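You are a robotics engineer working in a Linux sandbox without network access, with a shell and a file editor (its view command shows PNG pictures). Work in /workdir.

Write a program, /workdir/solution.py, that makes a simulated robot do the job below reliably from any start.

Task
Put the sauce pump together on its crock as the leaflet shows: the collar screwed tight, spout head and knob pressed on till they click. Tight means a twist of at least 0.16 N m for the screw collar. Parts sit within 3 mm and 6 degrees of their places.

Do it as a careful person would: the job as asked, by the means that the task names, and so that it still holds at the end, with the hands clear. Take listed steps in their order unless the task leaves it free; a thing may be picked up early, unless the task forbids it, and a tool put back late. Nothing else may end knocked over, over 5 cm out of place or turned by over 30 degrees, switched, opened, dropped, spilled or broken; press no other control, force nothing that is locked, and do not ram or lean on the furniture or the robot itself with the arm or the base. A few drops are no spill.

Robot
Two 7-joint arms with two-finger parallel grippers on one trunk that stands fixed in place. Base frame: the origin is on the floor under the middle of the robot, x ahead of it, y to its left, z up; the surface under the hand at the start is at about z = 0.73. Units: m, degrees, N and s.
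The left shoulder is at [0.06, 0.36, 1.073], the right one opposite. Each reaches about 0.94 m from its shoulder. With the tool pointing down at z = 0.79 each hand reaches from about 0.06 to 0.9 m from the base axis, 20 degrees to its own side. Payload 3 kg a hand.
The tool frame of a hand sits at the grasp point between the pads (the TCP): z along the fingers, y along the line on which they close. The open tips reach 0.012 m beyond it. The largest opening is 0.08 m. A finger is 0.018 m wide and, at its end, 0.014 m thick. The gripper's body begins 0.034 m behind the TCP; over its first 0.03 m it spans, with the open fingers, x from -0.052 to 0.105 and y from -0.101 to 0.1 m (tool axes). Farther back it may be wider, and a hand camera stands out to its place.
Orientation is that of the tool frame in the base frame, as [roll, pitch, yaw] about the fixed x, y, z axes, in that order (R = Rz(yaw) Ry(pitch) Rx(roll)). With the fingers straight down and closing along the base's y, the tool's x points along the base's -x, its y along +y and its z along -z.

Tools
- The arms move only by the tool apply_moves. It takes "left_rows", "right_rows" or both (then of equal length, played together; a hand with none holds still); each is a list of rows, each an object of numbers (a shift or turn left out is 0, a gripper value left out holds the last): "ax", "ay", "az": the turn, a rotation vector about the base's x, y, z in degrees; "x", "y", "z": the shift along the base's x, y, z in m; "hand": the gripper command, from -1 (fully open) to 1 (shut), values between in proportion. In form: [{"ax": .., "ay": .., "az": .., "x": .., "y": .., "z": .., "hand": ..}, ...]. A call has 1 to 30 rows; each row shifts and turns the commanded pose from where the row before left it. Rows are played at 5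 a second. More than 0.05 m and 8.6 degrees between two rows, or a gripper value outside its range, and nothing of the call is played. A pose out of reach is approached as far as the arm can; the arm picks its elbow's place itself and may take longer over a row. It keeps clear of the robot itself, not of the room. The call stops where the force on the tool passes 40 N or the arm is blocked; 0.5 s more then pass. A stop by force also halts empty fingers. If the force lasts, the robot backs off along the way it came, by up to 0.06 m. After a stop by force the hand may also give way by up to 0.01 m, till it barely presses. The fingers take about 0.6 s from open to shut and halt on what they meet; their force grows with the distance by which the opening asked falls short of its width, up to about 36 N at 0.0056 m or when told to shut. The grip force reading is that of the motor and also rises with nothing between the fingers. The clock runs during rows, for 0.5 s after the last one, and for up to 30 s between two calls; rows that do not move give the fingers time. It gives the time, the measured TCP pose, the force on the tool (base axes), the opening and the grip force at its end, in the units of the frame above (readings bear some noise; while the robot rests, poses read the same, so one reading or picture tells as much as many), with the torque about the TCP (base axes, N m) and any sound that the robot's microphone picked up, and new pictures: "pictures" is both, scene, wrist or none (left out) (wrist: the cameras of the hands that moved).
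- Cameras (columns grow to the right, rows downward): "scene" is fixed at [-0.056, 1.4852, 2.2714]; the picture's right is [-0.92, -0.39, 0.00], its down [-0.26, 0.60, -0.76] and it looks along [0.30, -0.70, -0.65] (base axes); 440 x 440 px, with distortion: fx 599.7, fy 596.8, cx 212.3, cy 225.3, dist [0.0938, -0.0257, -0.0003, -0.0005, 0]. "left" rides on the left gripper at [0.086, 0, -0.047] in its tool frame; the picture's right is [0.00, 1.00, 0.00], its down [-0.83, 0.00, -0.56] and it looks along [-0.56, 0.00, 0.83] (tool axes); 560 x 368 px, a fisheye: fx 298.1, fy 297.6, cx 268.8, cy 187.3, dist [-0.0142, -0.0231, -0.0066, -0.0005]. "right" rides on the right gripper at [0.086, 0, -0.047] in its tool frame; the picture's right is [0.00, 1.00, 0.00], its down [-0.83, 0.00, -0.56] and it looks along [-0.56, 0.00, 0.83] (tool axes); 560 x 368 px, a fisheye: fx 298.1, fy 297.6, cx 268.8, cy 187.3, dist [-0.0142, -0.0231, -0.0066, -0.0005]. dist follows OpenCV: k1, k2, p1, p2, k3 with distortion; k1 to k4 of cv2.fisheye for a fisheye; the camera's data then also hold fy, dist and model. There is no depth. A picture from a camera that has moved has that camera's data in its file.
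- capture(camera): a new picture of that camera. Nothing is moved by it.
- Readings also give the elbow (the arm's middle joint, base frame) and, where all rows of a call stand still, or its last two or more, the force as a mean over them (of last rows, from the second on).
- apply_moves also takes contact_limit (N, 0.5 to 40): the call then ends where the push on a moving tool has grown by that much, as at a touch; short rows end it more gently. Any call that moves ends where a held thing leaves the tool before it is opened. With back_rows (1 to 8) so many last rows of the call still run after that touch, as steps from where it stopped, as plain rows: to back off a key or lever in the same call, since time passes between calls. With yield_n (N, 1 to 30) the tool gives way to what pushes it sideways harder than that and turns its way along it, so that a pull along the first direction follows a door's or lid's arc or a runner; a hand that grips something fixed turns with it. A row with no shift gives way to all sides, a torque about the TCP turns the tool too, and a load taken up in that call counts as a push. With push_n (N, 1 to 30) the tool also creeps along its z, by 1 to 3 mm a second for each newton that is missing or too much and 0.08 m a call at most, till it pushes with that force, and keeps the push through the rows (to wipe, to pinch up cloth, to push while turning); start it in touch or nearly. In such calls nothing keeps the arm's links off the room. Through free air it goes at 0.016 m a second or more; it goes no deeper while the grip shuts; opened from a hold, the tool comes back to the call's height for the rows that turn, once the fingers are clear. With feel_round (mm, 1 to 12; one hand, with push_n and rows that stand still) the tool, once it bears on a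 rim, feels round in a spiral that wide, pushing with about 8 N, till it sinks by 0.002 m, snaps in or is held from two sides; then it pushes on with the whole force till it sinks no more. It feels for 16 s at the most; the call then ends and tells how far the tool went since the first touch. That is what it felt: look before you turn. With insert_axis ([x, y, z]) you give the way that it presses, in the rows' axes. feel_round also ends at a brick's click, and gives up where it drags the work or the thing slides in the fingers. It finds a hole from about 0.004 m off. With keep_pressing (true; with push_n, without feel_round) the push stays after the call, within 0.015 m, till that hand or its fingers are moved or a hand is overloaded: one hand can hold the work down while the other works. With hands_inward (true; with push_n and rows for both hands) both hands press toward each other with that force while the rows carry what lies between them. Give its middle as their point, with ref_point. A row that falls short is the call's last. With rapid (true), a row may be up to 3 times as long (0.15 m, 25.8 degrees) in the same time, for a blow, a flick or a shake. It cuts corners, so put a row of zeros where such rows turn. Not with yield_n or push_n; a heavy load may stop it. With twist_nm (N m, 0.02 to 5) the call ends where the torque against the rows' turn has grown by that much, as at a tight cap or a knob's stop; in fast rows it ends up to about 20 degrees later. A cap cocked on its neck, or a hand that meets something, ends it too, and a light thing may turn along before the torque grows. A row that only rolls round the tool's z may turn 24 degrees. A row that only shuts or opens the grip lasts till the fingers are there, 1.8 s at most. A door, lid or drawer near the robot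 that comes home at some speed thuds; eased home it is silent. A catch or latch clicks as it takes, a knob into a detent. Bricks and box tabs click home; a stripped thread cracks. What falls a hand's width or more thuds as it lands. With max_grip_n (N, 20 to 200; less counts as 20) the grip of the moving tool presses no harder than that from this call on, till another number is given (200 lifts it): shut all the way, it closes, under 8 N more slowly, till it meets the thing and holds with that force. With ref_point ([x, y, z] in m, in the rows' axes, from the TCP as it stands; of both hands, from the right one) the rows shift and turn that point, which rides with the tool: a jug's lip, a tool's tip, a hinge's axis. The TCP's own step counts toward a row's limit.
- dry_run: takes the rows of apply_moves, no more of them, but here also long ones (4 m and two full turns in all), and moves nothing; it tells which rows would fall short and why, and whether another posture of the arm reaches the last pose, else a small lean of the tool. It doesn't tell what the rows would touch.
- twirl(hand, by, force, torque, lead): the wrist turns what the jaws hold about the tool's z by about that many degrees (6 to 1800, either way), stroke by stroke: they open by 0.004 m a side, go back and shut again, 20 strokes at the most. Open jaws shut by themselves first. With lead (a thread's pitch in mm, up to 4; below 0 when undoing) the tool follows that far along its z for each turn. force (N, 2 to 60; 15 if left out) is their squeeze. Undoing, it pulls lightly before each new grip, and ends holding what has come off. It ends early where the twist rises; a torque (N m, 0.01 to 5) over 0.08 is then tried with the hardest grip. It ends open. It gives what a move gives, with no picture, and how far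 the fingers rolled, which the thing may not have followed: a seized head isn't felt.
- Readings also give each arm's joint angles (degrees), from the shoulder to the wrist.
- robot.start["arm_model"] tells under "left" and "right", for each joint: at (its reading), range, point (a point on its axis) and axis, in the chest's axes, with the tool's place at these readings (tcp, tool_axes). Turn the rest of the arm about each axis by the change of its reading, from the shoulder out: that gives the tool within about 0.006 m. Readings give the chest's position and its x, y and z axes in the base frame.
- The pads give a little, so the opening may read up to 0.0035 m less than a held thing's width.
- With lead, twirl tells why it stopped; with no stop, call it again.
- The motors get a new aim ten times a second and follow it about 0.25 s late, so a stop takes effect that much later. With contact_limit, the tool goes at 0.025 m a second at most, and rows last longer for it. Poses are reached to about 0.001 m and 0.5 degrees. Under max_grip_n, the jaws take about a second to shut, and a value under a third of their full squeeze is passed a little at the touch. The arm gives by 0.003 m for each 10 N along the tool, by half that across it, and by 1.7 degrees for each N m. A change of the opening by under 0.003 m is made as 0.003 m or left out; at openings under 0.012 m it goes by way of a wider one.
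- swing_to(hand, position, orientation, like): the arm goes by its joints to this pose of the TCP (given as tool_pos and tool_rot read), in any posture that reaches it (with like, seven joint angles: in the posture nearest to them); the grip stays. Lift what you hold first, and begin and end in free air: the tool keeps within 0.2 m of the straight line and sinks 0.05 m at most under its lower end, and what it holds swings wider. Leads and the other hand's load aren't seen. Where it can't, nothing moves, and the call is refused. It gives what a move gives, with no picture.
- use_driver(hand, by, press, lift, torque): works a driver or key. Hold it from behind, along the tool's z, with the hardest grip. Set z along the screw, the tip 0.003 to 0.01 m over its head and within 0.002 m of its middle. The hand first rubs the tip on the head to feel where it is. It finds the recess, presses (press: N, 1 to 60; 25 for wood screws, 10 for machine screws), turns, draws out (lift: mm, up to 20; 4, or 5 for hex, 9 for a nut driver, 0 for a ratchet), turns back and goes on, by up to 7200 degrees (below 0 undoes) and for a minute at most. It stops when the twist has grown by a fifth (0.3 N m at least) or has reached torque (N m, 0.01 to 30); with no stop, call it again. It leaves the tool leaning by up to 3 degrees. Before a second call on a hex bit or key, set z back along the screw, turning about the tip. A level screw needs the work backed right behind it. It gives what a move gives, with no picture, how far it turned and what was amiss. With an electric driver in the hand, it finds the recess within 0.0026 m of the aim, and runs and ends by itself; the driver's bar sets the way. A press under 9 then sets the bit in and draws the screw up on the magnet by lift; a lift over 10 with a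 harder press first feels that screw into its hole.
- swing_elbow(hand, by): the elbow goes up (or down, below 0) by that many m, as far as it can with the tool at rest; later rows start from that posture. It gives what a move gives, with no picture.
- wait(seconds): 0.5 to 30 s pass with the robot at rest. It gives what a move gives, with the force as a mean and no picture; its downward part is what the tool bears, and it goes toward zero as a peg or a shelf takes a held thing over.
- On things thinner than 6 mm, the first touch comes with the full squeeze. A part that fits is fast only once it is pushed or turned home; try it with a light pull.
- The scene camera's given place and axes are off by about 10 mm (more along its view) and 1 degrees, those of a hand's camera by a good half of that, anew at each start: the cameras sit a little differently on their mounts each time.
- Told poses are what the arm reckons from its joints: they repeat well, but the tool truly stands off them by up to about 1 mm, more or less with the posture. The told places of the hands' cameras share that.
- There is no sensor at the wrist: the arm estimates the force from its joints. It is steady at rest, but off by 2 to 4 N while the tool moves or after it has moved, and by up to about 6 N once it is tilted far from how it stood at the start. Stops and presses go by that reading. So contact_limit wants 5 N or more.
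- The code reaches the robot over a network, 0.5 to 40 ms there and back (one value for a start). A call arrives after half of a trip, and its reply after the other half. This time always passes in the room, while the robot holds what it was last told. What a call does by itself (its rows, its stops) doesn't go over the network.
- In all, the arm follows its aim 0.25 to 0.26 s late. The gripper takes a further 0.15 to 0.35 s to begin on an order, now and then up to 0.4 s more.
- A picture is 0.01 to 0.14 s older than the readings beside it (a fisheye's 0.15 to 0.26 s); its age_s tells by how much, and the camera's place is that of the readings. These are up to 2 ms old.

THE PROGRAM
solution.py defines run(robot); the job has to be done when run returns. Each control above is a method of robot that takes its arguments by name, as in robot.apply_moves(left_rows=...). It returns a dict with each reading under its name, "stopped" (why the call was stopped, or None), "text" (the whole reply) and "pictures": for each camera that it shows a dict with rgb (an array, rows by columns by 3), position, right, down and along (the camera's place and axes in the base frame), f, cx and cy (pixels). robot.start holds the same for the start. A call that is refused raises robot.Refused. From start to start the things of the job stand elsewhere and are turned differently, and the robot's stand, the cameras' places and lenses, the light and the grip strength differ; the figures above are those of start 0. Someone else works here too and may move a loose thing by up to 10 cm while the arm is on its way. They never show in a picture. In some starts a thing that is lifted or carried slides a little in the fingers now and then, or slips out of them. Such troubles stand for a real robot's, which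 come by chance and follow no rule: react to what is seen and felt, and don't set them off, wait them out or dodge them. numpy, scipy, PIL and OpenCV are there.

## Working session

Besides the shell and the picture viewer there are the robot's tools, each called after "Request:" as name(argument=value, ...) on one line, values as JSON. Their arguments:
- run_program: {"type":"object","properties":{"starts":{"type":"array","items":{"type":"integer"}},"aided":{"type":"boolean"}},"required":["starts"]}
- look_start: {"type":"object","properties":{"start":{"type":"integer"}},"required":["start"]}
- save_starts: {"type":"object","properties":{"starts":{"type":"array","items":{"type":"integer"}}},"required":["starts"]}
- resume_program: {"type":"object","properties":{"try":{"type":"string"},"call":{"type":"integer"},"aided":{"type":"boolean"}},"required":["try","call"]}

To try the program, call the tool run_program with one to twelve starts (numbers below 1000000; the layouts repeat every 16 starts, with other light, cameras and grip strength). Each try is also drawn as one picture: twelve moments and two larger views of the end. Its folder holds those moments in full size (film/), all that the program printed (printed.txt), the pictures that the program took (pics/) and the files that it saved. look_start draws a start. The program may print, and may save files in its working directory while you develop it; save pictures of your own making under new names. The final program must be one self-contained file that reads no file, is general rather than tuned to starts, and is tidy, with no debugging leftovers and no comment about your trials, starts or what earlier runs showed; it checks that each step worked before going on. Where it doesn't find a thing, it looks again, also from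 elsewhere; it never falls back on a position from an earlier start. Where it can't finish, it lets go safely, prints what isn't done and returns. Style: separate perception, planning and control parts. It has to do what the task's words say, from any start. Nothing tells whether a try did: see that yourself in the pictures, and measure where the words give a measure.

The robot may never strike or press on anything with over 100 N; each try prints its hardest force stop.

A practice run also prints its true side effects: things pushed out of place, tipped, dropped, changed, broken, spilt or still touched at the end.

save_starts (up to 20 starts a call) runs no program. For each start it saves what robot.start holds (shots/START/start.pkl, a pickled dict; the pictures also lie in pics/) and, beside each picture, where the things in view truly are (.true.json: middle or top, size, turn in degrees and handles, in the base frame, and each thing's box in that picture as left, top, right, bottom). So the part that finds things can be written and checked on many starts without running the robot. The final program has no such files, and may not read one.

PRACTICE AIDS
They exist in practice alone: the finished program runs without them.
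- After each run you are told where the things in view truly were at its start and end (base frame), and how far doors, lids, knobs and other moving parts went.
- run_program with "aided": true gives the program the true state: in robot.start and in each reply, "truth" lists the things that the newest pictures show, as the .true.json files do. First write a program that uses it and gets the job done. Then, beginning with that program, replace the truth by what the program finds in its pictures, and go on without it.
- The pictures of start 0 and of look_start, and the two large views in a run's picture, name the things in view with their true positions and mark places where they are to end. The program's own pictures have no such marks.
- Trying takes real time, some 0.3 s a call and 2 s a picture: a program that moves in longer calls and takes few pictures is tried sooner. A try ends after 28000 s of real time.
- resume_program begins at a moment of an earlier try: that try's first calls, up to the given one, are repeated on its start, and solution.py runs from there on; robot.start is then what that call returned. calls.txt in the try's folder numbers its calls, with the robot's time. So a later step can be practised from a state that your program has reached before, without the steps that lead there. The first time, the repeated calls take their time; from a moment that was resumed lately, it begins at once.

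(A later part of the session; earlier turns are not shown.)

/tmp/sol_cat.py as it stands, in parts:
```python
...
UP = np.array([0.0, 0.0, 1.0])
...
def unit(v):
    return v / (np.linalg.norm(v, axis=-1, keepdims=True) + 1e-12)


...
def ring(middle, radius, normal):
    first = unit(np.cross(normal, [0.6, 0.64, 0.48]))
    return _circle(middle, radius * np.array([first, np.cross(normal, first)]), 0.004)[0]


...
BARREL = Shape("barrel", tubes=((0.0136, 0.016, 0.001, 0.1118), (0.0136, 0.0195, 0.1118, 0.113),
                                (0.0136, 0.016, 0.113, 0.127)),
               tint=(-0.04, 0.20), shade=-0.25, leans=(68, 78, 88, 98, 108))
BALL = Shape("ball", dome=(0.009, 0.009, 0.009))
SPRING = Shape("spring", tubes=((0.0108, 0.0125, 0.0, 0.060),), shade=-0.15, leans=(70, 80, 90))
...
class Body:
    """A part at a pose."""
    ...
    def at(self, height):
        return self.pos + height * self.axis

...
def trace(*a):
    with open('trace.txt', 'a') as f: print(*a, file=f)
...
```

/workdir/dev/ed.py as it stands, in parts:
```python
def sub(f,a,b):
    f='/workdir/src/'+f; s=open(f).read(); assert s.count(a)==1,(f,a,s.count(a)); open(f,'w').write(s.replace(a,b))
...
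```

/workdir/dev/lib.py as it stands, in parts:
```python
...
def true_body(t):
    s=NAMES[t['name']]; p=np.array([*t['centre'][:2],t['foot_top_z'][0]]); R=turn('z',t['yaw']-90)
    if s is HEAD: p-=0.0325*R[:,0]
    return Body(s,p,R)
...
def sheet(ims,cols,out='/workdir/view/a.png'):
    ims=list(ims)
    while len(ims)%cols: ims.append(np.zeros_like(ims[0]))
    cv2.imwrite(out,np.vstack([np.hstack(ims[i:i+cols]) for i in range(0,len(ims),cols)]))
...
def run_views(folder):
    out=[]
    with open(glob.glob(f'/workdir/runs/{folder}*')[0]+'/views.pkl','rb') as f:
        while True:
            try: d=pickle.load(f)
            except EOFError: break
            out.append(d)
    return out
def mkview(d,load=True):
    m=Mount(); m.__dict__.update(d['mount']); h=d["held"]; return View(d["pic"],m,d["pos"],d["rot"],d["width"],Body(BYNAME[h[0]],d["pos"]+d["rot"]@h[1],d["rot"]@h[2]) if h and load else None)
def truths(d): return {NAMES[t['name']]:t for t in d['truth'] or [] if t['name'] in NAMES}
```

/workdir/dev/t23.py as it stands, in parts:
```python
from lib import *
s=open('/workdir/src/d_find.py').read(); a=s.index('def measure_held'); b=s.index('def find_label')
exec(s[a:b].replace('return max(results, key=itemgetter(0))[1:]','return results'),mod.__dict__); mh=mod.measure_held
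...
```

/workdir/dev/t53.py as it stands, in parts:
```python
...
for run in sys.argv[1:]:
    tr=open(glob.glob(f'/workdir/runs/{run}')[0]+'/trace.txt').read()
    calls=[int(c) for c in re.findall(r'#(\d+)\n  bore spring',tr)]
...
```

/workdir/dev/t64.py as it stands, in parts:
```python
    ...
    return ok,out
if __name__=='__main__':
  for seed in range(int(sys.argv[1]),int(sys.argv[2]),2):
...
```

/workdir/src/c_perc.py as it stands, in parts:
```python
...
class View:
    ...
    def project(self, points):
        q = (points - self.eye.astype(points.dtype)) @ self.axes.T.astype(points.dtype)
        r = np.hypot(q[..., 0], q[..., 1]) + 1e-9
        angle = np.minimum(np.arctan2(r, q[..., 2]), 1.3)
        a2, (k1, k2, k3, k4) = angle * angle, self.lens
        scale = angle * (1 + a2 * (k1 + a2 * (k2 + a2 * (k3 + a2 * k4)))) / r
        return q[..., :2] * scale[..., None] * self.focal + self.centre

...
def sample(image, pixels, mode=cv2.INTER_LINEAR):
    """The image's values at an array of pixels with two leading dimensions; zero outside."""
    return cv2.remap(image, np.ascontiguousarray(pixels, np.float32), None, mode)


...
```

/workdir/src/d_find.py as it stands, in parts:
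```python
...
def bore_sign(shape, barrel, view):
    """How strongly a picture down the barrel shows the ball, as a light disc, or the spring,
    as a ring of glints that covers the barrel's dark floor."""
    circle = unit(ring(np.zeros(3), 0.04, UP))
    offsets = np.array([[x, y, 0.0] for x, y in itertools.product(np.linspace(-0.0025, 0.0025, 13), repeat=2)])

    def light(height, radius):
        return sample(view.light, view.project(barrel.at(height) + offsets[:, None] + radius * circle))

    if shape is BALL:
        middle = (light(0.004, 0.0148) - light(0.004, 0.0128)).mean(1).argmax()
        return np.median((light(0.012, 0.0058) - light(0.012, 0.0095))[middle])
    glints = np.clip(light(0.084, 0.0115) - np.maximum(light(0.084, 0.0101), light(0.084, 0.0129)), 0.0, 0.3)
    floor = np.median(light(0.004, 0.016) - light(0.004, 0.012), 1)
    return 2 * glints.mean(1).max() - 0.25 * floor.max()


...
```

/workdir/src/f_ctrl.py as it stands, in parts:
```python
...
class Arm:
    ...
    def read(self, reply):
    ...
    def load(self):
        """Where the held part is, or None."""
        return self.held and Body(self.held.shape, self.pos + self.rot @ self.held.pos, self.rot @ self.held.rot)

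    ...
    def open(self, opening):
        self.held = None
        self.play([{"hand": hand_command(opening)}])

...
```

```bash
cd /workdir; sed -n 285,392p src/f_ctrl.py; cat dev/margins.py; grep -h "bore" runs/038_start304/printed.txt
```

```text
                return
        missing = [shape for shape in shapes if shape not in self.scene.loose] + [CROCK]
        raise Setback(f"the {missing[0].name} is nowhere to be seen")

    def check_loose(self, shape, views):
        """Measures a loose part in the newest picture, and in all of them if they agree."""
        before, others = self.scene.loose[shape], self.scene.bodies(without=shape)
        score, body = measure_resting(before, views[-1:], others)
        compare(f"rest {score:.2f}", body)  # DEV
        if score < PRESENT - 0.05:
            raise Moved(f"the {shape.name} isn't where it was")
        if len(views) > 1 and np.linalg.norm(body.pos - before.pos) < 0.004:
            body = measure_resting(body, views, others)[1]
            compare(f"  both", body)  # DEV
        self.scene.loose[shape] = body.shifted((before.pos - body.pos) * UP)
        return self.scene.loose[shape]

    def check_pump(self, view):
        score = self.scene.measure_pump([view])
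        compare(f"pump {score:.2f}", self.scene.pump[-1])  # DEV
        if score < PRESENT:
            raise Moved("the crock isn't where it was")

    def check_held(self, view, doubt=0.001):
        """Measures the held part and takes that over if its underside or its lean has changed beyond doubt."""
        arm = self.arm
        score, body = measure_held(arm.load, arm.held_looks, view)
        held = in_tool(body, arm.pos, arm.rot)
        slid, swung = held.pos - arm.held.pos, upright_tilt(held) - upright_tilt(arm.held)
        compare(f"  held {score:.2f} d {(slid * 1000).round(1)} swing {swung:.1f} nominal", arm.load)  # DEV
        if score > PRESENT - 0.05 and (abs(slid[0]) > doubt or abs(slid[2]) > 1.5 * doubt or abs(swung) > 1500 * doubt):
            arm.held = held
            compare("  ADOPTED", arm.load)  # DEV

    def read_label(self):
        """Looks at the crock's label from both sides and measures its heading; gives the pictures."""
        views = []
        for aside in (35, -35, 125, -125):
            views.append(self.look_at(self.scene.pump[0].pos, [self.scene.label + aside], 0.18))
            self.check_pump(views[-1])
            label, clarity = find_label(self.scene.pump[0], views, self.scene.loose.values())
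            trace("  label", label, round(clarity, 2), truth_label())  # DEV
            if len(views) > 1 and clarity > 0.4:
                self.scene.label = label
                return views
        raise Setback("the crock's label can't be made out")

    def peer(self, shape):
        """Looks straight down the barrel, from the same place each time; tells how strongly a part shows there."""
        barrel = self.scene.fitted(BARREL)
        sides = sorted(SIDES, key=lambda side: -SIDES[side] * barrel.pos[1])
        view = self.look_at(barrel.at(BARREL.height), range(0, 360, 45), 0.0, [18], sides)
        self.check_pump(view)
        trace("  bore", shape.name, round(float(bore_sign(shape, self.scene.fitted(BARREL), view)), 3))  # DEV
        return bore_sign(shape, self.scene.fitted(BARREL), view)

    def shows_on_pump(self, step):
        """Looks from up to three sides whether the step's part sits on the pump, and if so adds it to the scene."""
        height = TABLE + (step.touch if step.way == "screw" else step.seat)
        place = self.scene.fitted(step.guide).pos * [1, 1, 0] + height * UP
        body = Body(step.shape, place, turn("z", self.scene.label))
        top, azimuth, views = body.at(step.shape.height), self.arm.pose.yaw + 180, []
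        self.rise(top[2] + 0.04)
        for aside in (0, 120, -120):
            views.append(self.look_at(top, [azimuth + aside]))
            if self.scene.note_fitted(body, views, 0.003 + (step.touch - step.seat) * (step.way == "snap")):
                return True
        return False

    def confirm(self, step):
        """Tells whether the step's part has come to its place, and notes that."""
        if self.peer(step.shape) > self.bore + 0.09 if step.way == "drop" else self.shows_on_pump(step):
            self.placed.add(step)
            self.offered, self.handled = False, None
        return step in self.placed

    # ---- taking and putting down

    def bears_out(self, transfer):
        """Asks the robot whether the arm reaches along a transfer; a pose that it doesn't is shunned from now on."""
        arm, planner, body = self.use(transfer.side), self.planner, self.scene.loose[transfer.grip.shape]
        start, poses, held = planner.over(arm.pose), [], None
        for goal in (transfer.grasp, transfer.place):
            way = planner.route(arm.side, start, planner.over(goal, held), held)
            poses += [start, *way[::1 + len(way) // 10], planner.over(goal, held), goal]
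            if not arm.reaches(poses):
                trace("  UNREACHED", goal)  # DEV
                planner.shunned.append((arm.side, goal, np.inf))
                return False
            held = in_tool(body, goal.pos, goal.rot)
            start = planner.over(goal, held)
        return True

    def lower_around(self, grip, body, yaw, tilt):
        """Lowers the open fingers around a part and closes them."""
        grasp = grasp_pose(grip, body, yaw, tilt)
        self.arm.close_on(grasp, grip.width, headroom(body, grasp))

    def take(self, transfer):
        """Measures a part from two sides, grasps it and lifts it."""
        grip, shape, yaw, tilt = transfer.grip, transfer.grip.shape, transfer.grasp.yaw, transfer.grasp.tilt
        trace("TAKE", shape.name, transfer.side, round(yaw), tilt, round(transfer.cost), transfer.spot and transfer.spot.pos)  # DEV
        arm = self.use(transfer.side)
        views, body = [], self.scene.loose[shape]
        if shape is not BALL:    # it mirrors the table, so its outline shows only from close by
            views.append(self.look_at(body.middle, (yaw + 90, yaw - 90), 0.10, sides=[arm.side]))
            body = self.check_loose(shape, views)
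        grasp = grasp_pose(grip, body, yaw, tilt)
import sys,re,collections
for d in sys.argv[1:]:
    L=open(d+'/trace.txt').read().split('\n'); m=lambda p:[(float(x.group(1)),x.group(2)[:5]) for l in L for x in [re.search(p,l)] if x]
    lo=lambda v,n=1:' '.join('%.2f%s'%x for x in sorted(v)[:n])
    c=[(x.group(1)[:5],eval(x.group(2))) for l in L for x in [re.match(r'cands (.*) (\[.*\])',l)] if x]
    b=[(x.group(1),float(x.group(2))) for l in L for x in [re.search(r'bore (\w+) (\S+)',l)] if x]
    db=[round(max(v for k,v in b if k==n)-[v for k,v in b if k==n][0],2) for n in('ball','spring') if any(k==n for k,v in b)]
    err=max((max(abs(float(t)) for t in x.group(2).split()[:2]),x.group(1)) for l in L for x in [re.search(r'  (pump|both|at) .*err \[([^\]]*)\]',l)] if x)
    lab=max(abs((float(x.group(1))-float(x.group(3))+180)%360-180) for l in L for x in [re.search(r'label (\S+) (\S+) (-?\d\S*)',l)] if x and float(x.group(2))>.4) if any('label' in l for l in L) else -1
    print(d.split('start')[1],'cand',lo([(v[0],k) for k,v in c]),'gap',lo([(v[0]-v[1],k) for k,v in c if len(v)>1]),'pump',lo(m(r'  pump (\S+) (\S+)')),'rest',lo(m(r'  rest (\S+) (\S+)'),2),'seat',lo(m(r'seated (\S+) dz \S+ (\S+)')),'held',lo(m(r'  held (\S+) .*nominal (\S+)')),'bore',db,'err',err,'lab %.1f'%lab,'short',sum('  short' in l for l in L),'glare',sum('glare' in l for l in L))
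```

```bash
cd /workdir; grep -h "bore" runs/038_start304/trace.txt; for d in runs/03[3-8]_* runs/047_*; do [ -f $d/trace.txt ] && echo -n "$(basename $d) " && grep -h "bore" $d/trace.txt | awk '{printf "%s:%s ", $(NF-1), $NF}' && echo; done; cat src/y_dev.py
```

```text
  bore ball 0.007
  bore ball 0.1
  bore spring -0.048
  bore spring 0.295
034_start9 
035_start200 ball:-0.161 ball:0.276 spring:-0.13 spring:0.314 
035_start201 ball:-0.087 ball:0.294 spring:-0.128 spring:0.245 
035_start202 ball:-0.1 ball:0.261 spring:-0.107 spring:0.316 
035_start203 ball:-0.068 ball:0.522 spring:-0.16 spring:0.305 
035_start204 ball:-0.187 ball:0.514 spring:-0.144 spring:0.107 
035_start205 ball:-0.242 ball:0.467 spring:-0.203 spring:0.089 
035_start206 ball:-0.211 ball:0.497 spring:-0.107 spring:0.208 
035_start207 ball:-0.093 ball:0.245 spring:-0.062 spring:0.257 
036_start2 
037_start12 
037_start8 ball:-0.123 ball:0.214 spring:-0.126 spring:-0.157 spring:0.344 
038_start300 ball:-0.121 ball:0.509 spring:-0.147 spring:0.094 
038_start301 ball:-0.18 ball:0.466 spring:-0.21 spring:0.066 
038_start302 ball:-0.158 ball:0.391 spring:-0.108 spring:0.171 
038_start303 ball:-0.064 ball:0.208 spring:-0.075 spring:0.28 
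038_start304 ball:0.007 ball:0.1 spring:-0.048 spring:0.295 
038_start305 ball:-0.219 ball:0.48 spring:-0.151 spring:0.192 
038_start306 ball:-0.109 ball:0.345 spring:-0.152 spring:0.24 
038_start307 ball:-0.185 ball:0.48 spring:-0.189 spring:0.141 
038_start308 ball:-0.007 ball:0.379 spring:-0.078 spring:0.313 
038_start309 ball:-0.068 ball:0.202 spring:-0.104 spring:0.241 
038_start310 ball:-0.107 ball:0.594 spring:-0.09 spring:0.116 
038_start311 ball:-0.308 ball:0.517 spring:-0.217 spring:0.009 
047_start2015 ball:-0.036 ball:0.23 spring:-0.087 spring:0.246 
047_start2018 ball:-0.094 ball:0.345 spring:-0.141 spring:0.278 
047_start2019 ball:-0.12 ball:0.4 spring:-0.171 spring:0.208 
047_start2021 ball:-0.036 ball:0.238 spring:-0.059 spring:0.185 
047_start2049 ball:-0.167 ball:0.509 spring:-0.123 spring:0.183 
047_start2055 ball:-0.159 ball:0.644 spring:-0.197 spring:0.1 
047_start2076 ball:-0.148 ball:0.518 spring:-0.187 spring:0.046 
047_start2093 ball:-0.179 ball:0.44 spring:-0.172 spring:0.103 


import pickle, time
TRUTH, LOG, LAST, FIRST = {}, [], {}, {}
TRUE_NAMES = {'sauce crock': CROCK, 'crock lid': LID, 'pump barrel': BARREL, 'valve ball': BALL, 'pump spring': SPRING, 'pump plunger': PLUNGER, 'screw collar': COLLAR, 'spout head': HEAD, 'push knob': KNOB}
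def trace(*a):
    with open('trace.txt', 'a') as f: print(*a, file=f)
class recorded:
    def __init__(s, robot):
        s.robot, s.start, s.n, s.Refused = robot, robot.start, 0, robot.Refused
        s.note(robot.start)
    def note(s, r):
        names = [t['name'] for t in r.get('truth') or []]
        for t in r.get('truth') or []:
            if t['name'] in TRUE_NAMES:
                sh = TRUE_NAMES[t['name']]
                TRUTH[sh] = t; FIRST.setdefault(sh, t)
            if names.count(t['name']) > 1 or t['name'] in ('tier spacer', 'leaflet'): continue
            p = LAST.get(t['name'])
            if p and np.hypot(*np.subtract(p['centre'], t['centre'])[:2]) > 0.004 and abs(t['foot_top_z'][0] - TABLE) < .003 and abs(p['foot_top_z'][0] - TABLE) < .003:
                trace('   MOVED', t['name'], p['centre'], '->', t['centre'], 'yaw', p['yaw'], t['yaw'], 'call', s.n, 'tcps', r['left_tool_pos'], r['right_tool_pos'])
            LAST[t['name']] = t
        with open('truths.pkl', 'ab') as f:
            pickle.dump((s.n, {k: v for k, v in r.items() if k not in ('pictures', 'arm_model')}), f)
        return r
    def __getattr__(s, name):
        def call(**k):
            r = getattr(s.robot, name)(**k); s.n += 1
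            for l in r['text'].split('\n'):
                if not l.startswith(('time_s', 'left_', 'right_', 'chest')) and 'joints allow' not in l and 'changed by as much' not in l and 'picture' not in l and l.strip():
                    trace(f'   >> call {s.n} t={r.get("time_s")}', l[:160])
            LOG.append(s.n)
            return s.note(r)
        return call
def note_view(arm):
    with open('views.pkl', 'ab') as f:
        pickle.dump(dict(call=len(LOG), arm=arm.side, pic=arm.reply['pictures'][arm.side], pos=arm.pos, rot=arm.rot, width=arm.opening, truth=arm.reply.get('truth'),
                         mount=dict(arm.mount.__dict__), held=arm.held and (arm.held.shape.name, arm.held.pos, arm.held.rot)), f)
def truth_label():
    return TRUTH and wrap(TRUTH[CROCK]['yaw'] - 90)
def true_yaws():
    return [TRUTH[s]['yaw'] if s in TRUTH else 0 for s in (COLLAR, LID, CROCK)]
def compare(tag, body):
    t = TRUTH.get(body.shape)
    if t is None:
        return trace('  ', tag, body.shape.name[:6], body.pos.round(4), f'lean {body.lean:.0f}', f'#{len(LOG)}')
    p = np.array([*t['centre'][:2], t['foot_top_z'][0]]); extra = ''; q = body.middle; q[2] = body.pos[2]
    if body.lies: p, q = np.array(t['centre']), body.middle
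    if body.shape.spout:
        p -= 0.0325 * turn('z', t['yaw'] - 90)[:, 0]; extra = f"spin {wrap(heading(body.rot[:, 0]) - t['yaw'] + 90):.1f}"
    if t['tilt']: extra += f" TILT {t['tilt']}"
    trace('  ', tag, body.shape.name[:6], 'err', ((q - p) * 1000).round(1), extra, f'#{len(LOG)}')
def show_truth():
    for sh, t in TRUTH.items():
        f = FIRST.get(sh)
        if f and (f['centre'] != t['centre'] or t['tilt']): trace('   TRUTH', sh.name, f['centre'], '->', t['centre'], 'tilt', t['tilt'], 'yaw', t['yaw'])
```

```bash
cd /workdir; grep -n "bore" -B2 runs/038_start304/trace.txt | head -20; cat src/c_perc.py | sed -n 1,150p
```

```text
50-     seated 0.74 dz 0.0 barrel err [0.2 0.  0. ]  #85
51-   pump 0.71 barrel err [-0.1  0.3  0. ]  #87
52:  bore ball 0.007
--
65-   >> call 107 t=199.1 heard: thud
66-   pump 0.69 barrel err [-0.1  1.4  0. ]  #111
67:  bore ball 0.1
68-   pump 0.69 barrel err [-0.1  0.8  0. ]  #113
69:  bore spring -0.048
--
83-     at spring err [ 1.2 -0.2 -0.3]  TILT 1 #135
84-   pump 0.68 barrel err [0.4 0.7 0. ]  #140
85:  bore spring 0.295
# ======================================================================================
# Perception
# ======================================================================================

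PAD_MIDDLE = np.array([0.0, 0.0, 0.005])


def finger_boxes(opening):
    """The two fingers as boxes ((x0, x1), (y0, y1), (z0, z1)) in the tool frame."""
    half = opening / 2
    sizes = ((0.009, 0.015, -0.010, 0.012), (0.010, 0.022, -0.020, -0.010), (0.011, 0.027, -0.034, -0.020))
    return [((-x, x), (sign * half, sign * (half + thick)), (z0, z1))
            for sign in (-1, 1) for x, thick, z0, z1 in sizes]


@dataclass
class Mount:
    """How a wrist camera truly sits: shift and turn (radians) from its told place, in its own axes."""
    error: np.ndarray = field(default_factory=lambda: np.zeros(6))
    spread: np.ndarray = field(default_factory=lambda: np.array([0.005] * 3 + [0.015] * 3))
    table_hue: np.ndarray = None


class View:
    """One wrist picture, with its camera and the edge field that the shapes are matched against."""

    def __init__(self, picture, mount, tool_pos, tool_rot, opening, load=None):
        self.mount, self.tool_pos, self.tool_rot, self.opening, self.load = mount, tool_pos, tool_rot, opening, load
        self.told_eye = np.array(picture["position"], float)
        self.told_axes = Rotation.from_matrix([picture[k] for k in ("right", "down", "along")]).as_matrix()
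        self.focal = np.array([picture["f"], picture["fy"]], np.float32)
        self.centre = np.array([picture["cx"], picture["cy"]], np.float32)
        self.lens = [float(k) for k in picture["dist"]]
        self.rgb = cv2.GaussianBlur(np.asarray(picture["rgb"], np.float32), (0, 0), 0.8)
        self.tone, self.light = np.sqrt(self.rgb + 4), np.log(self.rgb.mean(2) + 8)
        self.glare = cv2.erode((self.rgb.min(2) > 240).astype(np.uint8), np.ones((5, 5)))   # no edge can show there
        red, green, blue = np.log(cv2.GaussianBlur(self.rgb, (0, 0), 0.8) + 8).transpose(2, 0, 1)
        self.hue = np.dstack([green - (red + blue) / 2, red - blue])
        gx, gy = (cv2.Scharr(self.tone, -1, *order) / 32 for order in ((1, 0), (0, 1)))
        xx, yy, xy = (cv2.GaussianBlur(p.sum(2), (0, 0), 0.6) for p in (gx * gx, gy * gy, gx * gy))
        self.faint = max(0.10, 2.5 * float(np.sqrt(np.percentile(xx + yy, 30))))
        self.directions = np.dstack([xx - yy, 2 * xy]) / (xx + yy + self.faint ** 2)[..., None]
        self.update()

    def update(self):
        """Takes over the mount's present calibration."""
        self.eye = self.told_eye + self.mount.error[:3] @ self.told_axes
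        self.axes = Rotation.from_rotvec(self.mount.error[3:]).as_matrix().T @ self.told_axes
        rows, columns = np.indices(self.rgb.shape[:2])
        usable = (np.hypot(columns - self.centre[0], rows - self.centre[1]) < 280) & (rows < 335)
        usable = np.pad(usable[2:-2, 2:-2], 2).astype(np.uint8)
        margin = 0.001 + self.mount.spread[:3].max()
        for box in finger_boxes(self.opening):
            corners = itertools.product(*[(min(side) - margin, max(side) + margin) for side in box])
            self.blank(usable, self.tool_pos + np.array(list(corners)) @ self.tool_rot.T)
        self.usable = usable * cv2.erode(self.clear_of([self.load] if self.load else []), np.ones((5, 5)))

    @cached_property
    def green(self):
        """A mask of the pixels that have the table's colour."""
        alike = (np.abs(self.hue - self.mount.table_hue) < [0.04, 0.08]).all(2)
        return (alike & (self.light > np.median(self.light) - 0.8)).astype(np.uint8)

    @cached_property
    def table_light(self):
        return np.median(self.light[self.green > 0] if self.green.any() else self.light)

    def blank(self, mask, points):
        cv2.fillConvexPoly(mask, cv2.convexHull(np.round(self.project(points)).astype(np.int32)), 0)

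    def clear_of(self, bodies):
        """A mask of the pixels that none of the bodies covers."""
        mask = np.ones(self.rgb.shape[:2], np.uint8)
        for start, end, radius in itertools.chain.from_iterable(body.cylinders() for body in bodies):
            rings = [ring(middle, radius, unit(end - start)) for middle in np.linspace(start, end, 4)]
            self.blank(mask, np.vstack(rings))
        return mask

    def project(self, points):
        q = (points - self.eye.astype(points.dtype)) @ self.axes.T.astype(points.dtype)
        r = np.hypot(q[..., 0], q[..., 1]) + 1e-9
        angle = np.minimum(np.arctan2(r, q[..., 2]), 1.3)
        a2, (k1, k2, k3, k4) = angle * angle, self.lens
        scale = angle * (1 + a2 * (k1 + a2 * (k2 + a2 * (k3 + a2 * k4)))) / r
        return q[..., :2] * scale[..., None] * self.focal + self.centre

    def rays(self, pixels):
        bent = (pixels - self.centre) / self.focal
        flat = cv2.fisheye.undistortPoints(bent[None], np.eye(3), np.array(self.lens))[0]
        return unit(np.insert(flat, 2, 1.0, axis=1)) @ self.axes

    def unmasked(self):
        """The same view with the fingers and what they hold left in."""
        view = copy.copy(self)
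        view.usable = np.pad(np.ones_like(self.usable)[2:-2, 2:-2], 2)
        return view

    def slopes(self, points, normals):
        """How many pixels each point moves along its normal for a metre along each of the base's axes."""
        pixels = self.project(points)
        return np.stack([((self.project(points + 1e-5 * e) - pixels) * normals).sum(1) / 1e-5 for e in np.eye(3)], 1)

    def edges_of(self, body, pixels_apart, round_only=False, hiders=()):
        """The body's visible edge points, with their pixels and their normals in the picture."""
        step = pixels_apart * np.linalg.norm(body.middle - self.eye) / self.focal[0]
        points, tangents = body.outline(self.eye, step, round_only)
        self._ids = body.shape._ids  # DEV
        for other in hiders:
            if other is not body:
                seen = ~other.hides(self.eye, points)
                points, tangents = points[seen], tangents[seen]
                self._ids = self._ids[seen]  # DEV
        pixels = self.project(points)
        along = unit(self.project(points + 1e-4 * tangents) - pixels)
        return points, pixels, along[:, ::-1] * [1, -1]

    def field(self, covered=()):
        """Edge directions and a weight for each pixel, without those that the given bodies cover."""
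        usable = self.usable * (1 - self.glare) * self.clear_of(covered)
        return np.dstack([self.directions, np.ones_like(usable)]) * usable[..., None]


def sample(image, pixels, mode=cv2.INTER_LINEAR):
    """The image's values at an array of pixels with two leading dimensions; zero outside."""
    return cv2.remap(image, np.ascontiguousarray(pixels, np.float32), None, mode)


def votes(body, views, fields, shifts, pixels_apart=3, round_only=False, hiders=()):
    """Per view and shift of the body: the edge points that the picture bears out, and those it can judge."""
    agreeing, judged = np.zeros((2, len(views), len(shifts)))
    for i, (view, edge_field) in enumerate(zip(views, fields)):
        points, _, normals = view.edges_of(body, pixels_apart, round_only, hiders)
        if len(points):
            seen = sample(edge_field, view.project((points + shifts[:, None]).astype(np.float32)))
            agreeing[i] = seen[..., 0] @ (normals[:, 0] ** 2 - normals[:, 1] ** 2)
            agreeing[i] += seen[..., 1] @ (2 * normals.prod(1))
            judged[i] = 0.92 * seen[..., 2].sum(1) + 0.08 * len(points)
    return agreeing, judged


def match(body, views, fields=None, shifts=np.zeros((1, 3)), **options):
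    """For each shift of the body, how well its edges agree with the pictures (0 to 1)."""
    agreeing, judged = votes(body, views, fields or [view.field() for view in views], shifts, **options)
    return agreeing.sum(0) / (judged.sum(0) + 1)


def scan(body, views, fields, area, slack=0.0, round_only=False, cell=0.003, tile=20):
    """Tries the body all over an area ((x0, x1), (y0, y1)); gives the best places with their scores."""
    body = body.shifted(-body.middle * [1, 1, 0])
    xs, ys = (np.arange(low, high, cell) for low, high in area)
```

```bash
cd /workdir/dev; cat > t70.py <<'EOF'
from lib import *
import re
def peers(run):
    f=glob.glob(f'/workdir/runs/{run}')[0]; L=open(f+'/trace.txt').read().split('\n'); out=[]
    for i,l in enumerate(L):
        m=re.search(r'bore (\w+) (\S+)',l)
        if m: out.append((m.group(1),float(m.group(2)),int(re.search(r'#(\d+)',L[i-1]).group(1))))
    V={d['call']:d for d in run_views(run)}
    return [(n,s,V[c]) for n,s,c in out]
if __name__=='__main__':
    ims=[]
    for run in sys.argv[1:]:
        for n,s,d in peers(run)[:4]:
            v=mkview(d); T=truths(d)
            # barrel from eye geometry
            b=true_body(T[BARREL]); c=v.project(b.at(0.012))
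            im=cv2.resize(np.asarray(d['pic']['rgb'])[int(c[1])-40:int(c[1])+40,int(c[0])-40:int(c[0])+40,::-1].copy(),None,fx=3.5,fy=3.5,interpolation=cv2.INTER_CUBIC)
            cv2.putText(im,f'{run[-4:]} {n} {s}',(3,14),0,.45,(0,0,255),1); ims.append(im)
    sheet(ims,4)
EOF
python t70.py 038_start304 038_start308 047_start2021 038_start311
```

```text
(no output)
```

View /workdir/view/a.png

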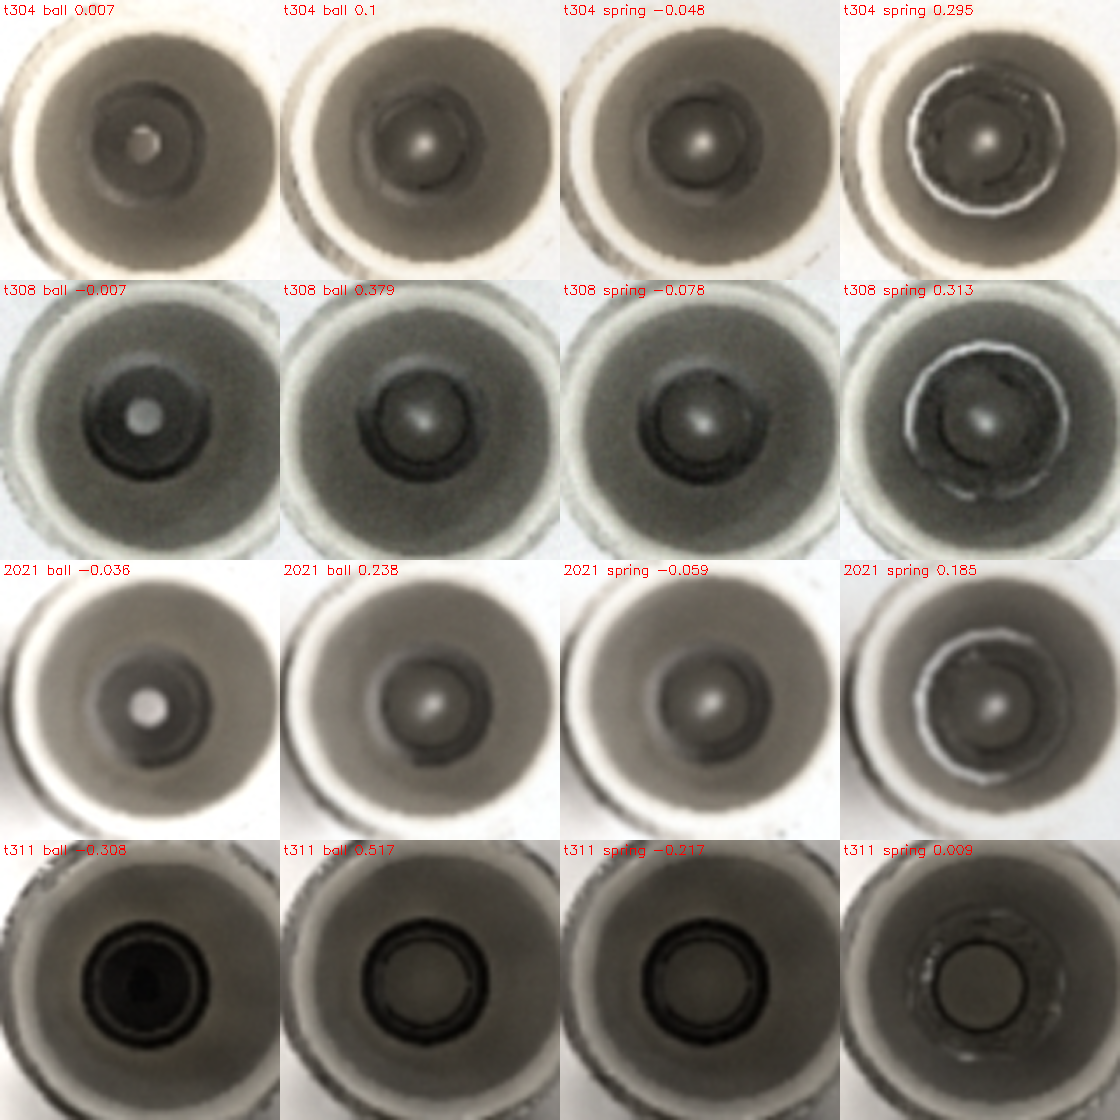

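```bash
cd /workdir/dev; cat > t71.py <<'EOF'
from t70 import *
import os
data=[]
for f in sorted(glob.glob('/workdir/runs/0[2-4]*_start*')):
    if not (os.path.exists(f+'/trace.txt') and os.path.exists(f+'/views.pkl')): continue
    if 'bore' not in open(f+'/trace.txt').read(): continue
    try: P=peers(os.path.basename(f))
    except Exception as e: print(f,'skip',repr(e)[:50]); continue
    L=open(f+'/trace.txt').read().split('\n'); errs=[L[i-1] for i,l in enumerate(L) if 'bore ' in l]
    row=[]
    for (n,s,d),e in zip(P,errs):
        T=truths(d)
        m=re.search(r'err \[([^\]]*)\]',e)
        if m and BARREL in T:
            b=true_body(T[BARREL]); b.pos=b.pos+np.array([float(x) for x in m.group(1).split()])/1000
        else:
            m=re.search(r'barrel \[([^\]]*)\]',e)
            if not m: continue
            b=Body(BARREL,np.array([float(x) for x in m.group(1).split()]),np.eye(3))
        d=dict(d); row.append((n,s,d,b.pos))
    data.append((os.path.basename(f),row))
pickle.dump(data,open('/tmp/peers.pkl','wb')); print(len(data)); print([(n[:3]+n[9:],len(r)) for n,r in data])
EOF
python t71.py
```

```text
/workdir/runs/021_start1 skip ValueError("could not convert string to float: 'ba
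/workdir/runs/021_start2 skip ValueError("could not convert string to float: 'ba
63
[('02236', 3), ('02237', 3), ('02246', 3), ('02319', 3), ('02322', 3), ('02323', 3), ('02332', 3), ('024100', 4), ('024104', 4), ('024105', 4), ('024106', 4), ('024107', 4), ('024108', 4), ('024109', 4), ('024111', 4), ('025111', 5), ('026109', 6), ('026112', 5), ('030113', 4), ('030114', 4), ('030115', 4), ('030117', 4), ('030118', 4), ('030119', 5), ('030121', 4), ('030122', 4), ('030123', 4), ('030126', 4), ('030127', 4), ('030128', 4), ('035200', 4), ('035201', 4), ('035202', 4), ('035203', 4), ('035204', 4), ('035205', 4), ('035206', 4), ('035207', 4), ('0378', 5), ('038300', 4), ('038301', 4), ('038302', 4), ('038303', 4), ('038304', 4), ('038305', 4), ('038306', 4), ('038307', 4), ('038308', 4), ('038309', 4), ('038310', 4), ('038311', 4), ('0393', 4), ('0394', 4), ('0395', 4), ('0411000', 4), ('0472015', 4), ('0472018', 4), ('0472019', 4), ('0472021', 4), ('0472049', 4), ('0472055', 4), ('0472076', 4), ('0472093', 4)]
```

```bash
cd /workdir/dev; cat > t72.py <<'EOF'
from lib import *
data=pickle.load(open('/tmp/peers.pkl','rb'))
circle = unit(ring(np.zeros(3), 0.04, UP))
def variants(barrel,view):
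    offsets = np.array([[x, y, 0.0] for x, y in itertools.product(np.linspace(-0.0025, 0.0025, 13), repeat=2)])
    def light(height, radius):
        return sample(view.light, view.project(barrel.at(height) + offsets[:, None] + radius * circle))
    o={}
    o['now']=bore_sign(BALL,barrel,view)
    for a,b in((.0058,.0095),(.007,.0095),(.0058,.009),(.0065,.009),(.0075,.0095),(.0075,.010)):
        o[f'max{a}_{b}']=np.median(light(.012,a)-light(.012,b),1).max()
        o[f'q{a}_{b}']=np.percentile(light(.012,a)-light(.012,b),25,axis=1).max()
    for r in(.009,.0095,.01):
        o[f'valley{r}']=np.median(np.minimum(light(.012,r-.002),light(.012,r+.002))-light(.012,r),1).max()
    return o
R=[]
for name,row in data:
    if len(row)!=4 or [r[0] for r in row]!=['ball','ball','spring','spring']: continue
    o=[variants(Body(BARREL,r[3],np.eye(3)),mkview(r[2])) for r in row[:3]]
    R.append((name,o))
print(len(R))
for k in R[0][1][0]:
    b=np.array([o[0][k] for _,o in R]); a=np.array([[o[1][k],o[2][k]] for _,o in R]); d=a-b[:,None]
    print(f'{k:18s} before max {np.sort(b)[-3:].round(2)} after min {np.sort(a.ravel())[:3].round(2)} diff min {np.sort(d.ravel())[:5].round(2)} repeat {np.sort(abs(a[:,0]-a[:,1]))[-3:].round(2)}', R[d.min(1).argmin()][0])
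EOF
python t72.py
```

```text
51
now                before max [-0.03 -0.01 -0.01] after min [0.1  0.12 0.16] diff min [0.11 0.17 0.19 0.22 0.22] repeat [0.17 0.17 0.17] 038_start304
max0.0058_0.0095   before max [0.25 0.27 0.27] after min [0.12 0.19 0.2 ] diff min [0.03 0.06 0.07 0.07 0.08] repeat [0.1  0.11 0.14] 038_start304
q0.0058_0.0095     before max [0.01 0.02 0.06] after min [0.07 0.15 0.15] diff min [0.05 0.12 0.17 0.18 0.19] repeat [0.22 0.24 0.25] 038_start304
max0.007_0.0095    before max [0.21 0.24 0.27] after min [0.08 0.12 0.13] diff min [-0.02 -0.    0.    0.    0.01] repeat [0.15 0.16 0.21] 030_start128
q0.007_0.0095      before max [0.   0.   0.02] after min [0.03 0.06 0.08] diff min [0.03 0.08 0.09 0.1  0.11] repeat [0.21 0.24 0.3 ] 038_start304
max0.0058_0.009    before max [0.2  0.2  0.28] after min [0.14 0.18 0.18] diff min [0.02 0.05 0.07 0.09 0.09] repeat [0.09 0.1  0.11] 038_start308
q0.0058_0.009      before max [0.02 0.03 0.03] after min [0.08 0.13 0.14] diff min [0.07 0.12 0.15 0.16 0.16] repeat [0.17 0.17 0.18] 038_start304
max0.0065_0.009    before max [0.18 0.2  0.26] after min [0.09 0.14 0.14] diff min [-0.05  0.01  0.02  0.02  0.03] repeat [0.12 0.12 0.15] 038_start308
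q0.0065_0.009      before max [-0.01  0.    0.01] after min [0.05 0.08 0.09] diff min [0.05 0.09 0.11 0.12 0.12] repeat [0.16 0.17 0.21] 038_start304
max0.0075_0.0095   before max [0.17 0.22 0.23] after min [0.06 0.09 0.11] diff min [-0.01 -0.01  0.01  0.01  0.02] repeat [0.16 0.17 0.23] 035_start200
q0.0075_0.0095     before max [-0.01 -0.    0.02] after min [0.01 0.03 0.05] diff min [0.02 0.06 0.07 0.08 0.09] repeat [0.2  0.25 0.29] 038_start304
max0.0075_0.01     before max [0.15 0.27 0.28] after min [0.06 0.09 0.11] diff min [0.01 0.02 0.03 0.03 0.03] repeat [0.14 0.14 0.16] 038_start306
q0.0075_0.01       before max [-0.01  0.    0.  ] after min [-0.01  0.04  0.04] diff min [0.01 0.07 0.08 0.08 0.1 ] repeat [0.18 0.24 0.28] 038_start304
valley0.009        before max [0.03 0.03 0.04] after min [-0.09 -0.08 -0.08] diff min [-0.1  -0.09 -0.09 -0.08 -0.08] repeat [0.08 0.08 0.15] 024_start108
valley0.0095       before max [0.05 0.06 0.06] after min [-0.13 -0.11 -0.1 ] diff min [-0.18 -0.13 -0.13 -0.12 -0.12] repeat [0.1  0.1  0.13] 038_start301
valley0.01         before max [0.06 0.07 0.07] after min [-0.14 -0.11 -0.11] diff min [-0.17 -0.15 -0.15 -0.15 -0.12] repeat [0.08 0.1  0.19] 038_start311
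```

```bash
cd /workdir/dev; cat > t73.py <<'EOF'
from lib import *
data=pickle.load(open('/tmp/peers.pkl','rb'))
circle = unit(ring(np.zeros(3), 0.04, UP))
offsets = np.array([[x, y, 0.0] for x, y in itertools.product(np.linspace(-0.003, 0.003, 21), repeat=2)])
radii=np.arange(0,0.0181,0.0005)
out=[]
for name,row in data:
    if len(row)!=4 or [r[0] for r in row]!=['ball','ball','spring','spring']: continue
    o=[]
    for r in row[:3]:
        barrel,view=Body(BARREL,r[3],np.eye(3)),mkview(r[2])
        o.append([sample(view.light, view.project(barrel.at(0.012) + offsets[:, None] + q * circle)) for q in radii])
    out.append((name,np.array(o,np.float32)))
pickle.dump((radii,offsets,out),open('/tmp/prof.pkl','wb'))
print(out[0][1].shape)
for name,o in out:
    if name[-3:] in('304','308','021','311','015','303'):
        for k in range(3):
            p=o[k]; sym=p[:29].std(2).mean(0); i=sym.argmin()
            print(name[-4:],k,(offsets[i,:2]*1000).round(1),' '.join('%3d'%(100*(v-np.median(p[-1,i]))) for v in np.median(p[:,i],1)[:32]))
EOF
python t73.py
```

```text
(3, 37, 441, 62)
t303 0 [ 0.6 -0.3]  75  75  75  76  76  72  65  47  22  -5 -28 -37 -39 -37 -36 -34 -34 -34 -33 -31 -30 -28 -26 -27 -26 -19 -15 -11  -7  -4  -2  -1
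t303 1 [-0.3 -1.2]  83  81  72  62  50  36  23  10  -1  -9 -15 -19 -22 -24 -27 -28 -27 -29 -32 -36 -40 -42 -41 -35 -27 -21 -16 -12  -5  -3  -2  -2
t303 2 [ 0.  -0.9]  76  73  66  57  46  31  18   7  -1  -8 -14 -18 -21 -23 -25 -26 -27 -29 -32 -35 -38 -37 -36 -30 -24 -18 -15 -13  -6  -1  -1  -1
t304 0 [ 0.  -0.9]  17  17  17  20  18  13   5  -5 -14 -22 -27 -28 -29 -28 -28 -27 -26 -25 -24 -26 -28 -30 -29 -26 -23 -19 -13  -7  -3   0   0   0
t304 1 [ 0.3 -1.2]  62  61  54  46  34  22  11   1  -6 -12 -16 -19 -22 -25 -27 -28 -29 -30 -30 -29 -27 -29 -23 -17 -12  -8  -6  -4  -4  -3  -2  -1
t304 2 [ 0.3 -0.3]  67  64  58  49  38  25  11   0  -8 -15 -20 -24 -26 -29 -30 -32 -34 -36 -39 -41 -40 -35 -25 -15  -8  -3  -1   0   0   0   0   0
t308 0 [0.  0.3]  43  44  44  44  43  39  31  19  -3 -23 -37 -44 -47 -48 -49 -51 -50 -49 -46 -43 -40 -38 -41 -44 -47 -48 -41 -30 -17  -5   0   1
t308 1 [0.3 0. ]  62  61  56  47  37  25  14   4  -4 -10 -15 -18 -21 -24 -26 -30 -35 -44 -54 -63 -61 -54 -44 -34 -26 -21 -18 -15 -12  -8  -5   0
t308 2 [ 0.  -0.3]  68  66  60  51  39  26  13   2  -5 -13 -19 -23 -26 -29 -31 -34 -37 -40 -43 -47 -51 -52 -51 -50 -49 -46 -44 -38 -23  -8   0   2
t311 0 [0.3 0. ] -156 -156 -157 -158 -156 -154 -147 -139 -131 -125 -123 -122 -122 -123 -124 -125 -126 -122 -108 -92 -75 -67 -69 -81 -96 -108 -96 -67 -37 -14  -2   2
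t311 1 [0.3 0. ]  -4  -4  -4  -4  -5  -6  -7  -9 -11 -12 -14 -16 -18 -19 -21 -23 -29 -39 -56 -68 -75 -77 -81 -94 -108 -112 -100 -70 -40 -16  -2   2
t311 2 [ 0.9 -0.3]  -2  -2  -3  -3  -4  -6  -8  -9 -11 -12 -13 -15 -16 -18 -20 -22 -28 -40 -55 -67 -74 -77 -84 -97 -108 -112 -97 -68 -38 -17  -2   3
2015 0 [0.3 0.3]  82  82  81  81  78  74  65  53  37  17  -4 -23 -35 -39 -40 -39 -38 -37 -36 -35 -32 -29 -26 -23 -20 -17 -13  -9  -7  -4  -2  -1
2015 1 [-0.3 -0.6]  56  54  50  44  34  24  13   3  -3  -9 -13 -16 -18 -20 -22 -26 -31 -34 -37 -39 -40 -39 -34 -29 -25 -21 -16 -12  -9  -6  -4  -2
2015 2 [-0.3 -0.3]  57  55  51  44  37  28  18   8   0  -6 -11 -15 -18 -20 -22 -25 -29 -34 -39 -42 -41 -39 -33 -27 -22 -19 -15 -12  -9  -6  -4  -2
2021 0 [0.  0.3]  48  48  48  48  46  42  35  24  10  -6 -24 -35 -40 -42 -42 -42 -41 -39 -37 -34 -31 -27 -23 -21 -18 -15 -12  -8  -5  -1   0   1
2021 1 [-0.3 -0.3]  50  47  43  36  28  18   8  -1  -8 -15 -20 -24 -27 -29 -32 -35 -39 -46 -51 -52 -49 -43 -36 -30 -26 -21 -16 -12  -7  -4  -2   0
2021 2 [1.2 0. ]  53  51  46  39  30  20  10   1  -7 -13 -17 -21 -23 -26 -28 -31 -34 -37 -39 -40 -38 -35 -30 -25 -20 -17 -14 -10  -6  -3  -1   0
```

```bash
cd /workdir/dev; cat > t74.py <<'EOF'
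import pickle,numpy as np,itertools
radii,offsets,out=pickle.load(open('/tmp/prof.pkl','rb'))
O=np.array([o for _,o in out]) # run,3,radius,offset,angle
ix=lambda r:int(round(r/0.0005))
cents={}
for lo,hi,st in((0,29,1),(0,23,1),(4,23,2),(4,29,4),(2,31,4),(6,29,2)):
    cents[f'sym{lo}-{hi}/{st}']=O[:,:,lo:hi:st].std(4).mean(2).argmin(2)
cents['floor']=(O[:,:,29]-O[:,:,25]).mean(3).argmax(2)
cents['none']=np.full(O.shape[:2],220)
res=[]
for cn,c in cents.items():
    P=np.take_along_axis(O,c[:,:,None,None,None],3)[:,:,:,0]
    best=[]
    for a,b in itertools.product(np.arange(.005,.0081,.0005),np.arange(.0085,.0116,.0005)):
        for fn,f in(('med',np.median),('mean',np.mean)):
            s=f(P[:,:,ix(a)]-P[:,:,ix(b)],2); d=s[:,1:]-s[:,:1]
            best.append((round(float(d.min()),3),round(a,4),round(b,4),fn,'bef',round(float(s[:,0].max()),2),'aft',round(float(s[:,1:].min()),2),'rep',round(float(abs(s[:,1]-s[:,2]).max()),2),out[d.min(1).argmin()][0][-4:]))
    for x in sorted(best,reverse=True)[:3]: print(cn,*x)
EOF
python t74.py
```

```text
sym0-29/1 0.124 0.0055 0.009 med bef 0.13 aft 0.12 rep 0.19 t123
sym0-29/1 0.12 0.0055 0.0095 med bef 0.09 aft 0.1 rep 0.27 t304
sym0-29/1 0.118 0.006 0.009 med bef 0.01 aft 0.09 rep 0.18 t304
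sym0-23/1 0.133 0.0055 0.0095 med bef 0.09 aft 0.1 rep 0.18 t304
sym0-23/1 0.131 0.0055 0.0095 mean bef 0.09 aft 0.07 rep 0.2 t304
sym0-23/1 0.13 0.006 0.009 med bef 0.01 aft 0.09 rep 0.17 t304
sym4-23/2 0.125 0.0055 0.0095 mean bef 0.09 aft 0.07 rep 0.2 t304
sym4-23/2 0.124 0.006 0.009 med bef 0.01 aft 0.08 rep 0.17 t304
sym4-23/2 0.119 0.0055 0.0095 med bef 0.09 aft 0.09 rep 0.19 t304
sym4-29/4 0.124 0.0055 0.009 med bef 0.13 aft 0.12 rep 0.14 t304
sym4-29/4 0.109 0.006 0.0085 med bef 0.05 aft 0.09 rep 0.11 2093
sym4-29/4 0.102 0.0055 0.009 mean bef 0.12 aft 0.11 rep 0.12 t304
sym2-31/4 0.132 0.0055 0.009 med bef 0.13 aft 0.12 rep 0.2 t122
sym2-31/4 0.12 0.0055 0.0095 med bef 0.09 aft 0.1 rep 0.28 t304
sym2-31/4 0.118 0.006 0.009 med bef 0.01 aft 0.09 rep 0.19 t304
sym6-29/2 0.139 0.0055 0.009 med bef 0.13 aft 0.11 rep 0.24 2015
sym6-29/2 0.113 0.006 0.009 med bef 0.01 aft 0.08 rep 0.26 t304
sym6-29/2 0.111 0.0055 0.0095 mean bef 0.09 aft 0.03 rep 0.41 t304
floor 0.143 0.006 0.009 mean bef 0.03 aft 0.1 rep 0.11 t304
floor 0.141 0.0055 0.0095 mean bef 0.1 aft 0.14 rep 0.13 2015
floor 0.132 0.006 0.0095 mean bef 0.0 aft 0.11 rep 0.13 t304
none 0.123 0.006 0.009 mean bef 0.01 aft 0.08 rep 0.14 t304
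none 0.122 0.0055 0.0095 mean bef 0.09 aft 0.08 rep 0.18 t304
none 0.115 0.006 0.0085 med bef 0.04 aft 0.08 rep 0.07 t104
```

```bash
cd /workdir/dev; python - <<'EOF'
from ed import *
sub('d_find.py',"return np.median((light(0.012, 0.0058) - light(0.012, 0.0095))[middle])","return (light(0.012, 0.006) - light(0.012, 0.009))[middle].mean()")
sub('f_ctrl.py',"self.bore + 0.09","self.bore + 0.07")
EOF
cat > t75.py <<'EOF'
from lib import *
data=pickle.load(open('/tmp/peers.pkl','rb'))
D=[];S=[];N=[]
for name,row in data:
    B=[(Body(BARREL,r[3],np.eye(3)),mkview(r[2])) for r in row]
    b=[float(bore_sign(BALL,*x)) for x in B]; s=[float(bore_sign(SPRING,*x)) for x in B]
    if len(row)==4: D+=[b[1]-b[0],b[2]-b[0]]; S.append(s[3]-s[2]); N.append(abs(s[2]-s[1]))
    elif len(row)>4: print(name,[r[0] for r in row],np.round(b,2),np.round(s,2))
print('ball diff',np.sort(D)[:6].round(2),'spring diff',np.sort(S)[:6].round(2),'spring nochange',np.sort(N)[-6:].round(2))
EOF
python t75.py; grep -n "both" runs/047_start2018/trace.txt | head -12; grep -n "pump .*err" runs/038_start307/trace.txt | awk '{print}' | grep -E "\[ ?-?[23]\.|[ -][23]\.[0-9] " | head
```

```text
025_start111 ['ball', 'ball', 'spring', 'spring', 'spring'] [-0.05  0.2   0.23  0.23  0.11] [-0.12 -0.12 -0.12 -0.12  0.22]
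026_start109 ['ball', 'ball', 'ball', 'ball', 'spring', 'spring'] [-0.08 -0.05 -0.06  0.41  0.33  0.17] [-0.16 -0.19 -0.19 -0.2  -0.19  0.12]
026_start112 ['ball', 'ball', 'ball', 'ball', 'spring'] [-0.07 -0.08 -0.09  0.12  0.12] [-0.07 -0.09 -0.09 -0.05 -0.06]
030_start119 ['ball', 'ball', 'spring', 'spring', 'spring'] [-0.11  0.37  0.38  0.17  0.26] [-0.16 -0.19 -0.18  0.02  0.04]
037_start8 ['ball', 'ball', 'spring', 'spring', 'spring'] [-0.12  0.17  0.23  0.25  0.17] [-0.12 -0.13 -0.13 -0.16  0.35]
ball diff [0.11 0.12 0.12 0.14 0.15 0.16] spring diff [0.2  0.21 0.23 0.23 0.24 0.24] spring nochange [0.03 0.03 0.03 0.03 0.04 0.04]grep: runs/047_start2018/trace.txt: No such file or directory
grep: runs/038_start307/trace.txt: No such file or directory
```

```bash
cd /workdir; grep -n -E "both.*[0-9]{2}\.[0-9]" -B6 -A4 runs/047_start2018/trace.txt | cut -c1-170 | head -40; echo ----; grep -n -E "  pump .*err.*[ \[-]3\.[0-9]" -B3 -A3 runs/038_start307/trace.txt | cut -c1-170| head -30
```

```text
240-   >> call 449 t=None every row is in reach
241-TAKE spout head right 18 0 110 None
242-  glare 1 0.26 0.31
243-   rest 0.76 spout  err [-5.2 63.7  6.4] spin -173.4 TILT 146 #452
244-  glare 1 0.18 0.14
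245-   rest 0.78 spout  err [-4.5 63.4  6.6] spin -175.6 TILT 146 #456
246:     both spout  err [-4.6 63.4  6.8] spin -175.3 TILT 146 #456
247-  grip 0.0323 [ 0.5 -0.3 -0.2] [ 0.6 -0.4  0.3]
248-  glare 1 0.38 0.4
249-     held 0.69 d [-0.4 -0.2 -0.1] swing 0.0 nominal spout  err [-3.2 64.3  5.3] spin -173.3 TILT 146 #465
250-     held 0.58 d [0.1 0.  0.1] swing -1.9 nominal spout  err [-7.8 19.   8.4] spin -40.8 TILT 74 #467
----
108-     both spring err [-0.6 -1.1 -0.2]  #167
109-  grip 0.024 [ 0.6  0.2 -0.6] [-0.3 -1.2 -0.2]
110-     held 0.71 d [-0.1 -0.4  0. ] swing 0.3 nominal spring err [ 0.1 -1.  -0.4]  #176
111:   pump 0.72 barrel err [ 0.1 -3.5  0. ]  #176
112-     held 0.70 d [-0.  -0.5 -0.3] swing 0.2 nominal spring err [ 0.3 -1.4 -0.4]  #178
113-   pump 0.69 barrel err [ 0.1 -2.1  0. ]  #178
114-  aim [-0.4  0.3 42. ]
```

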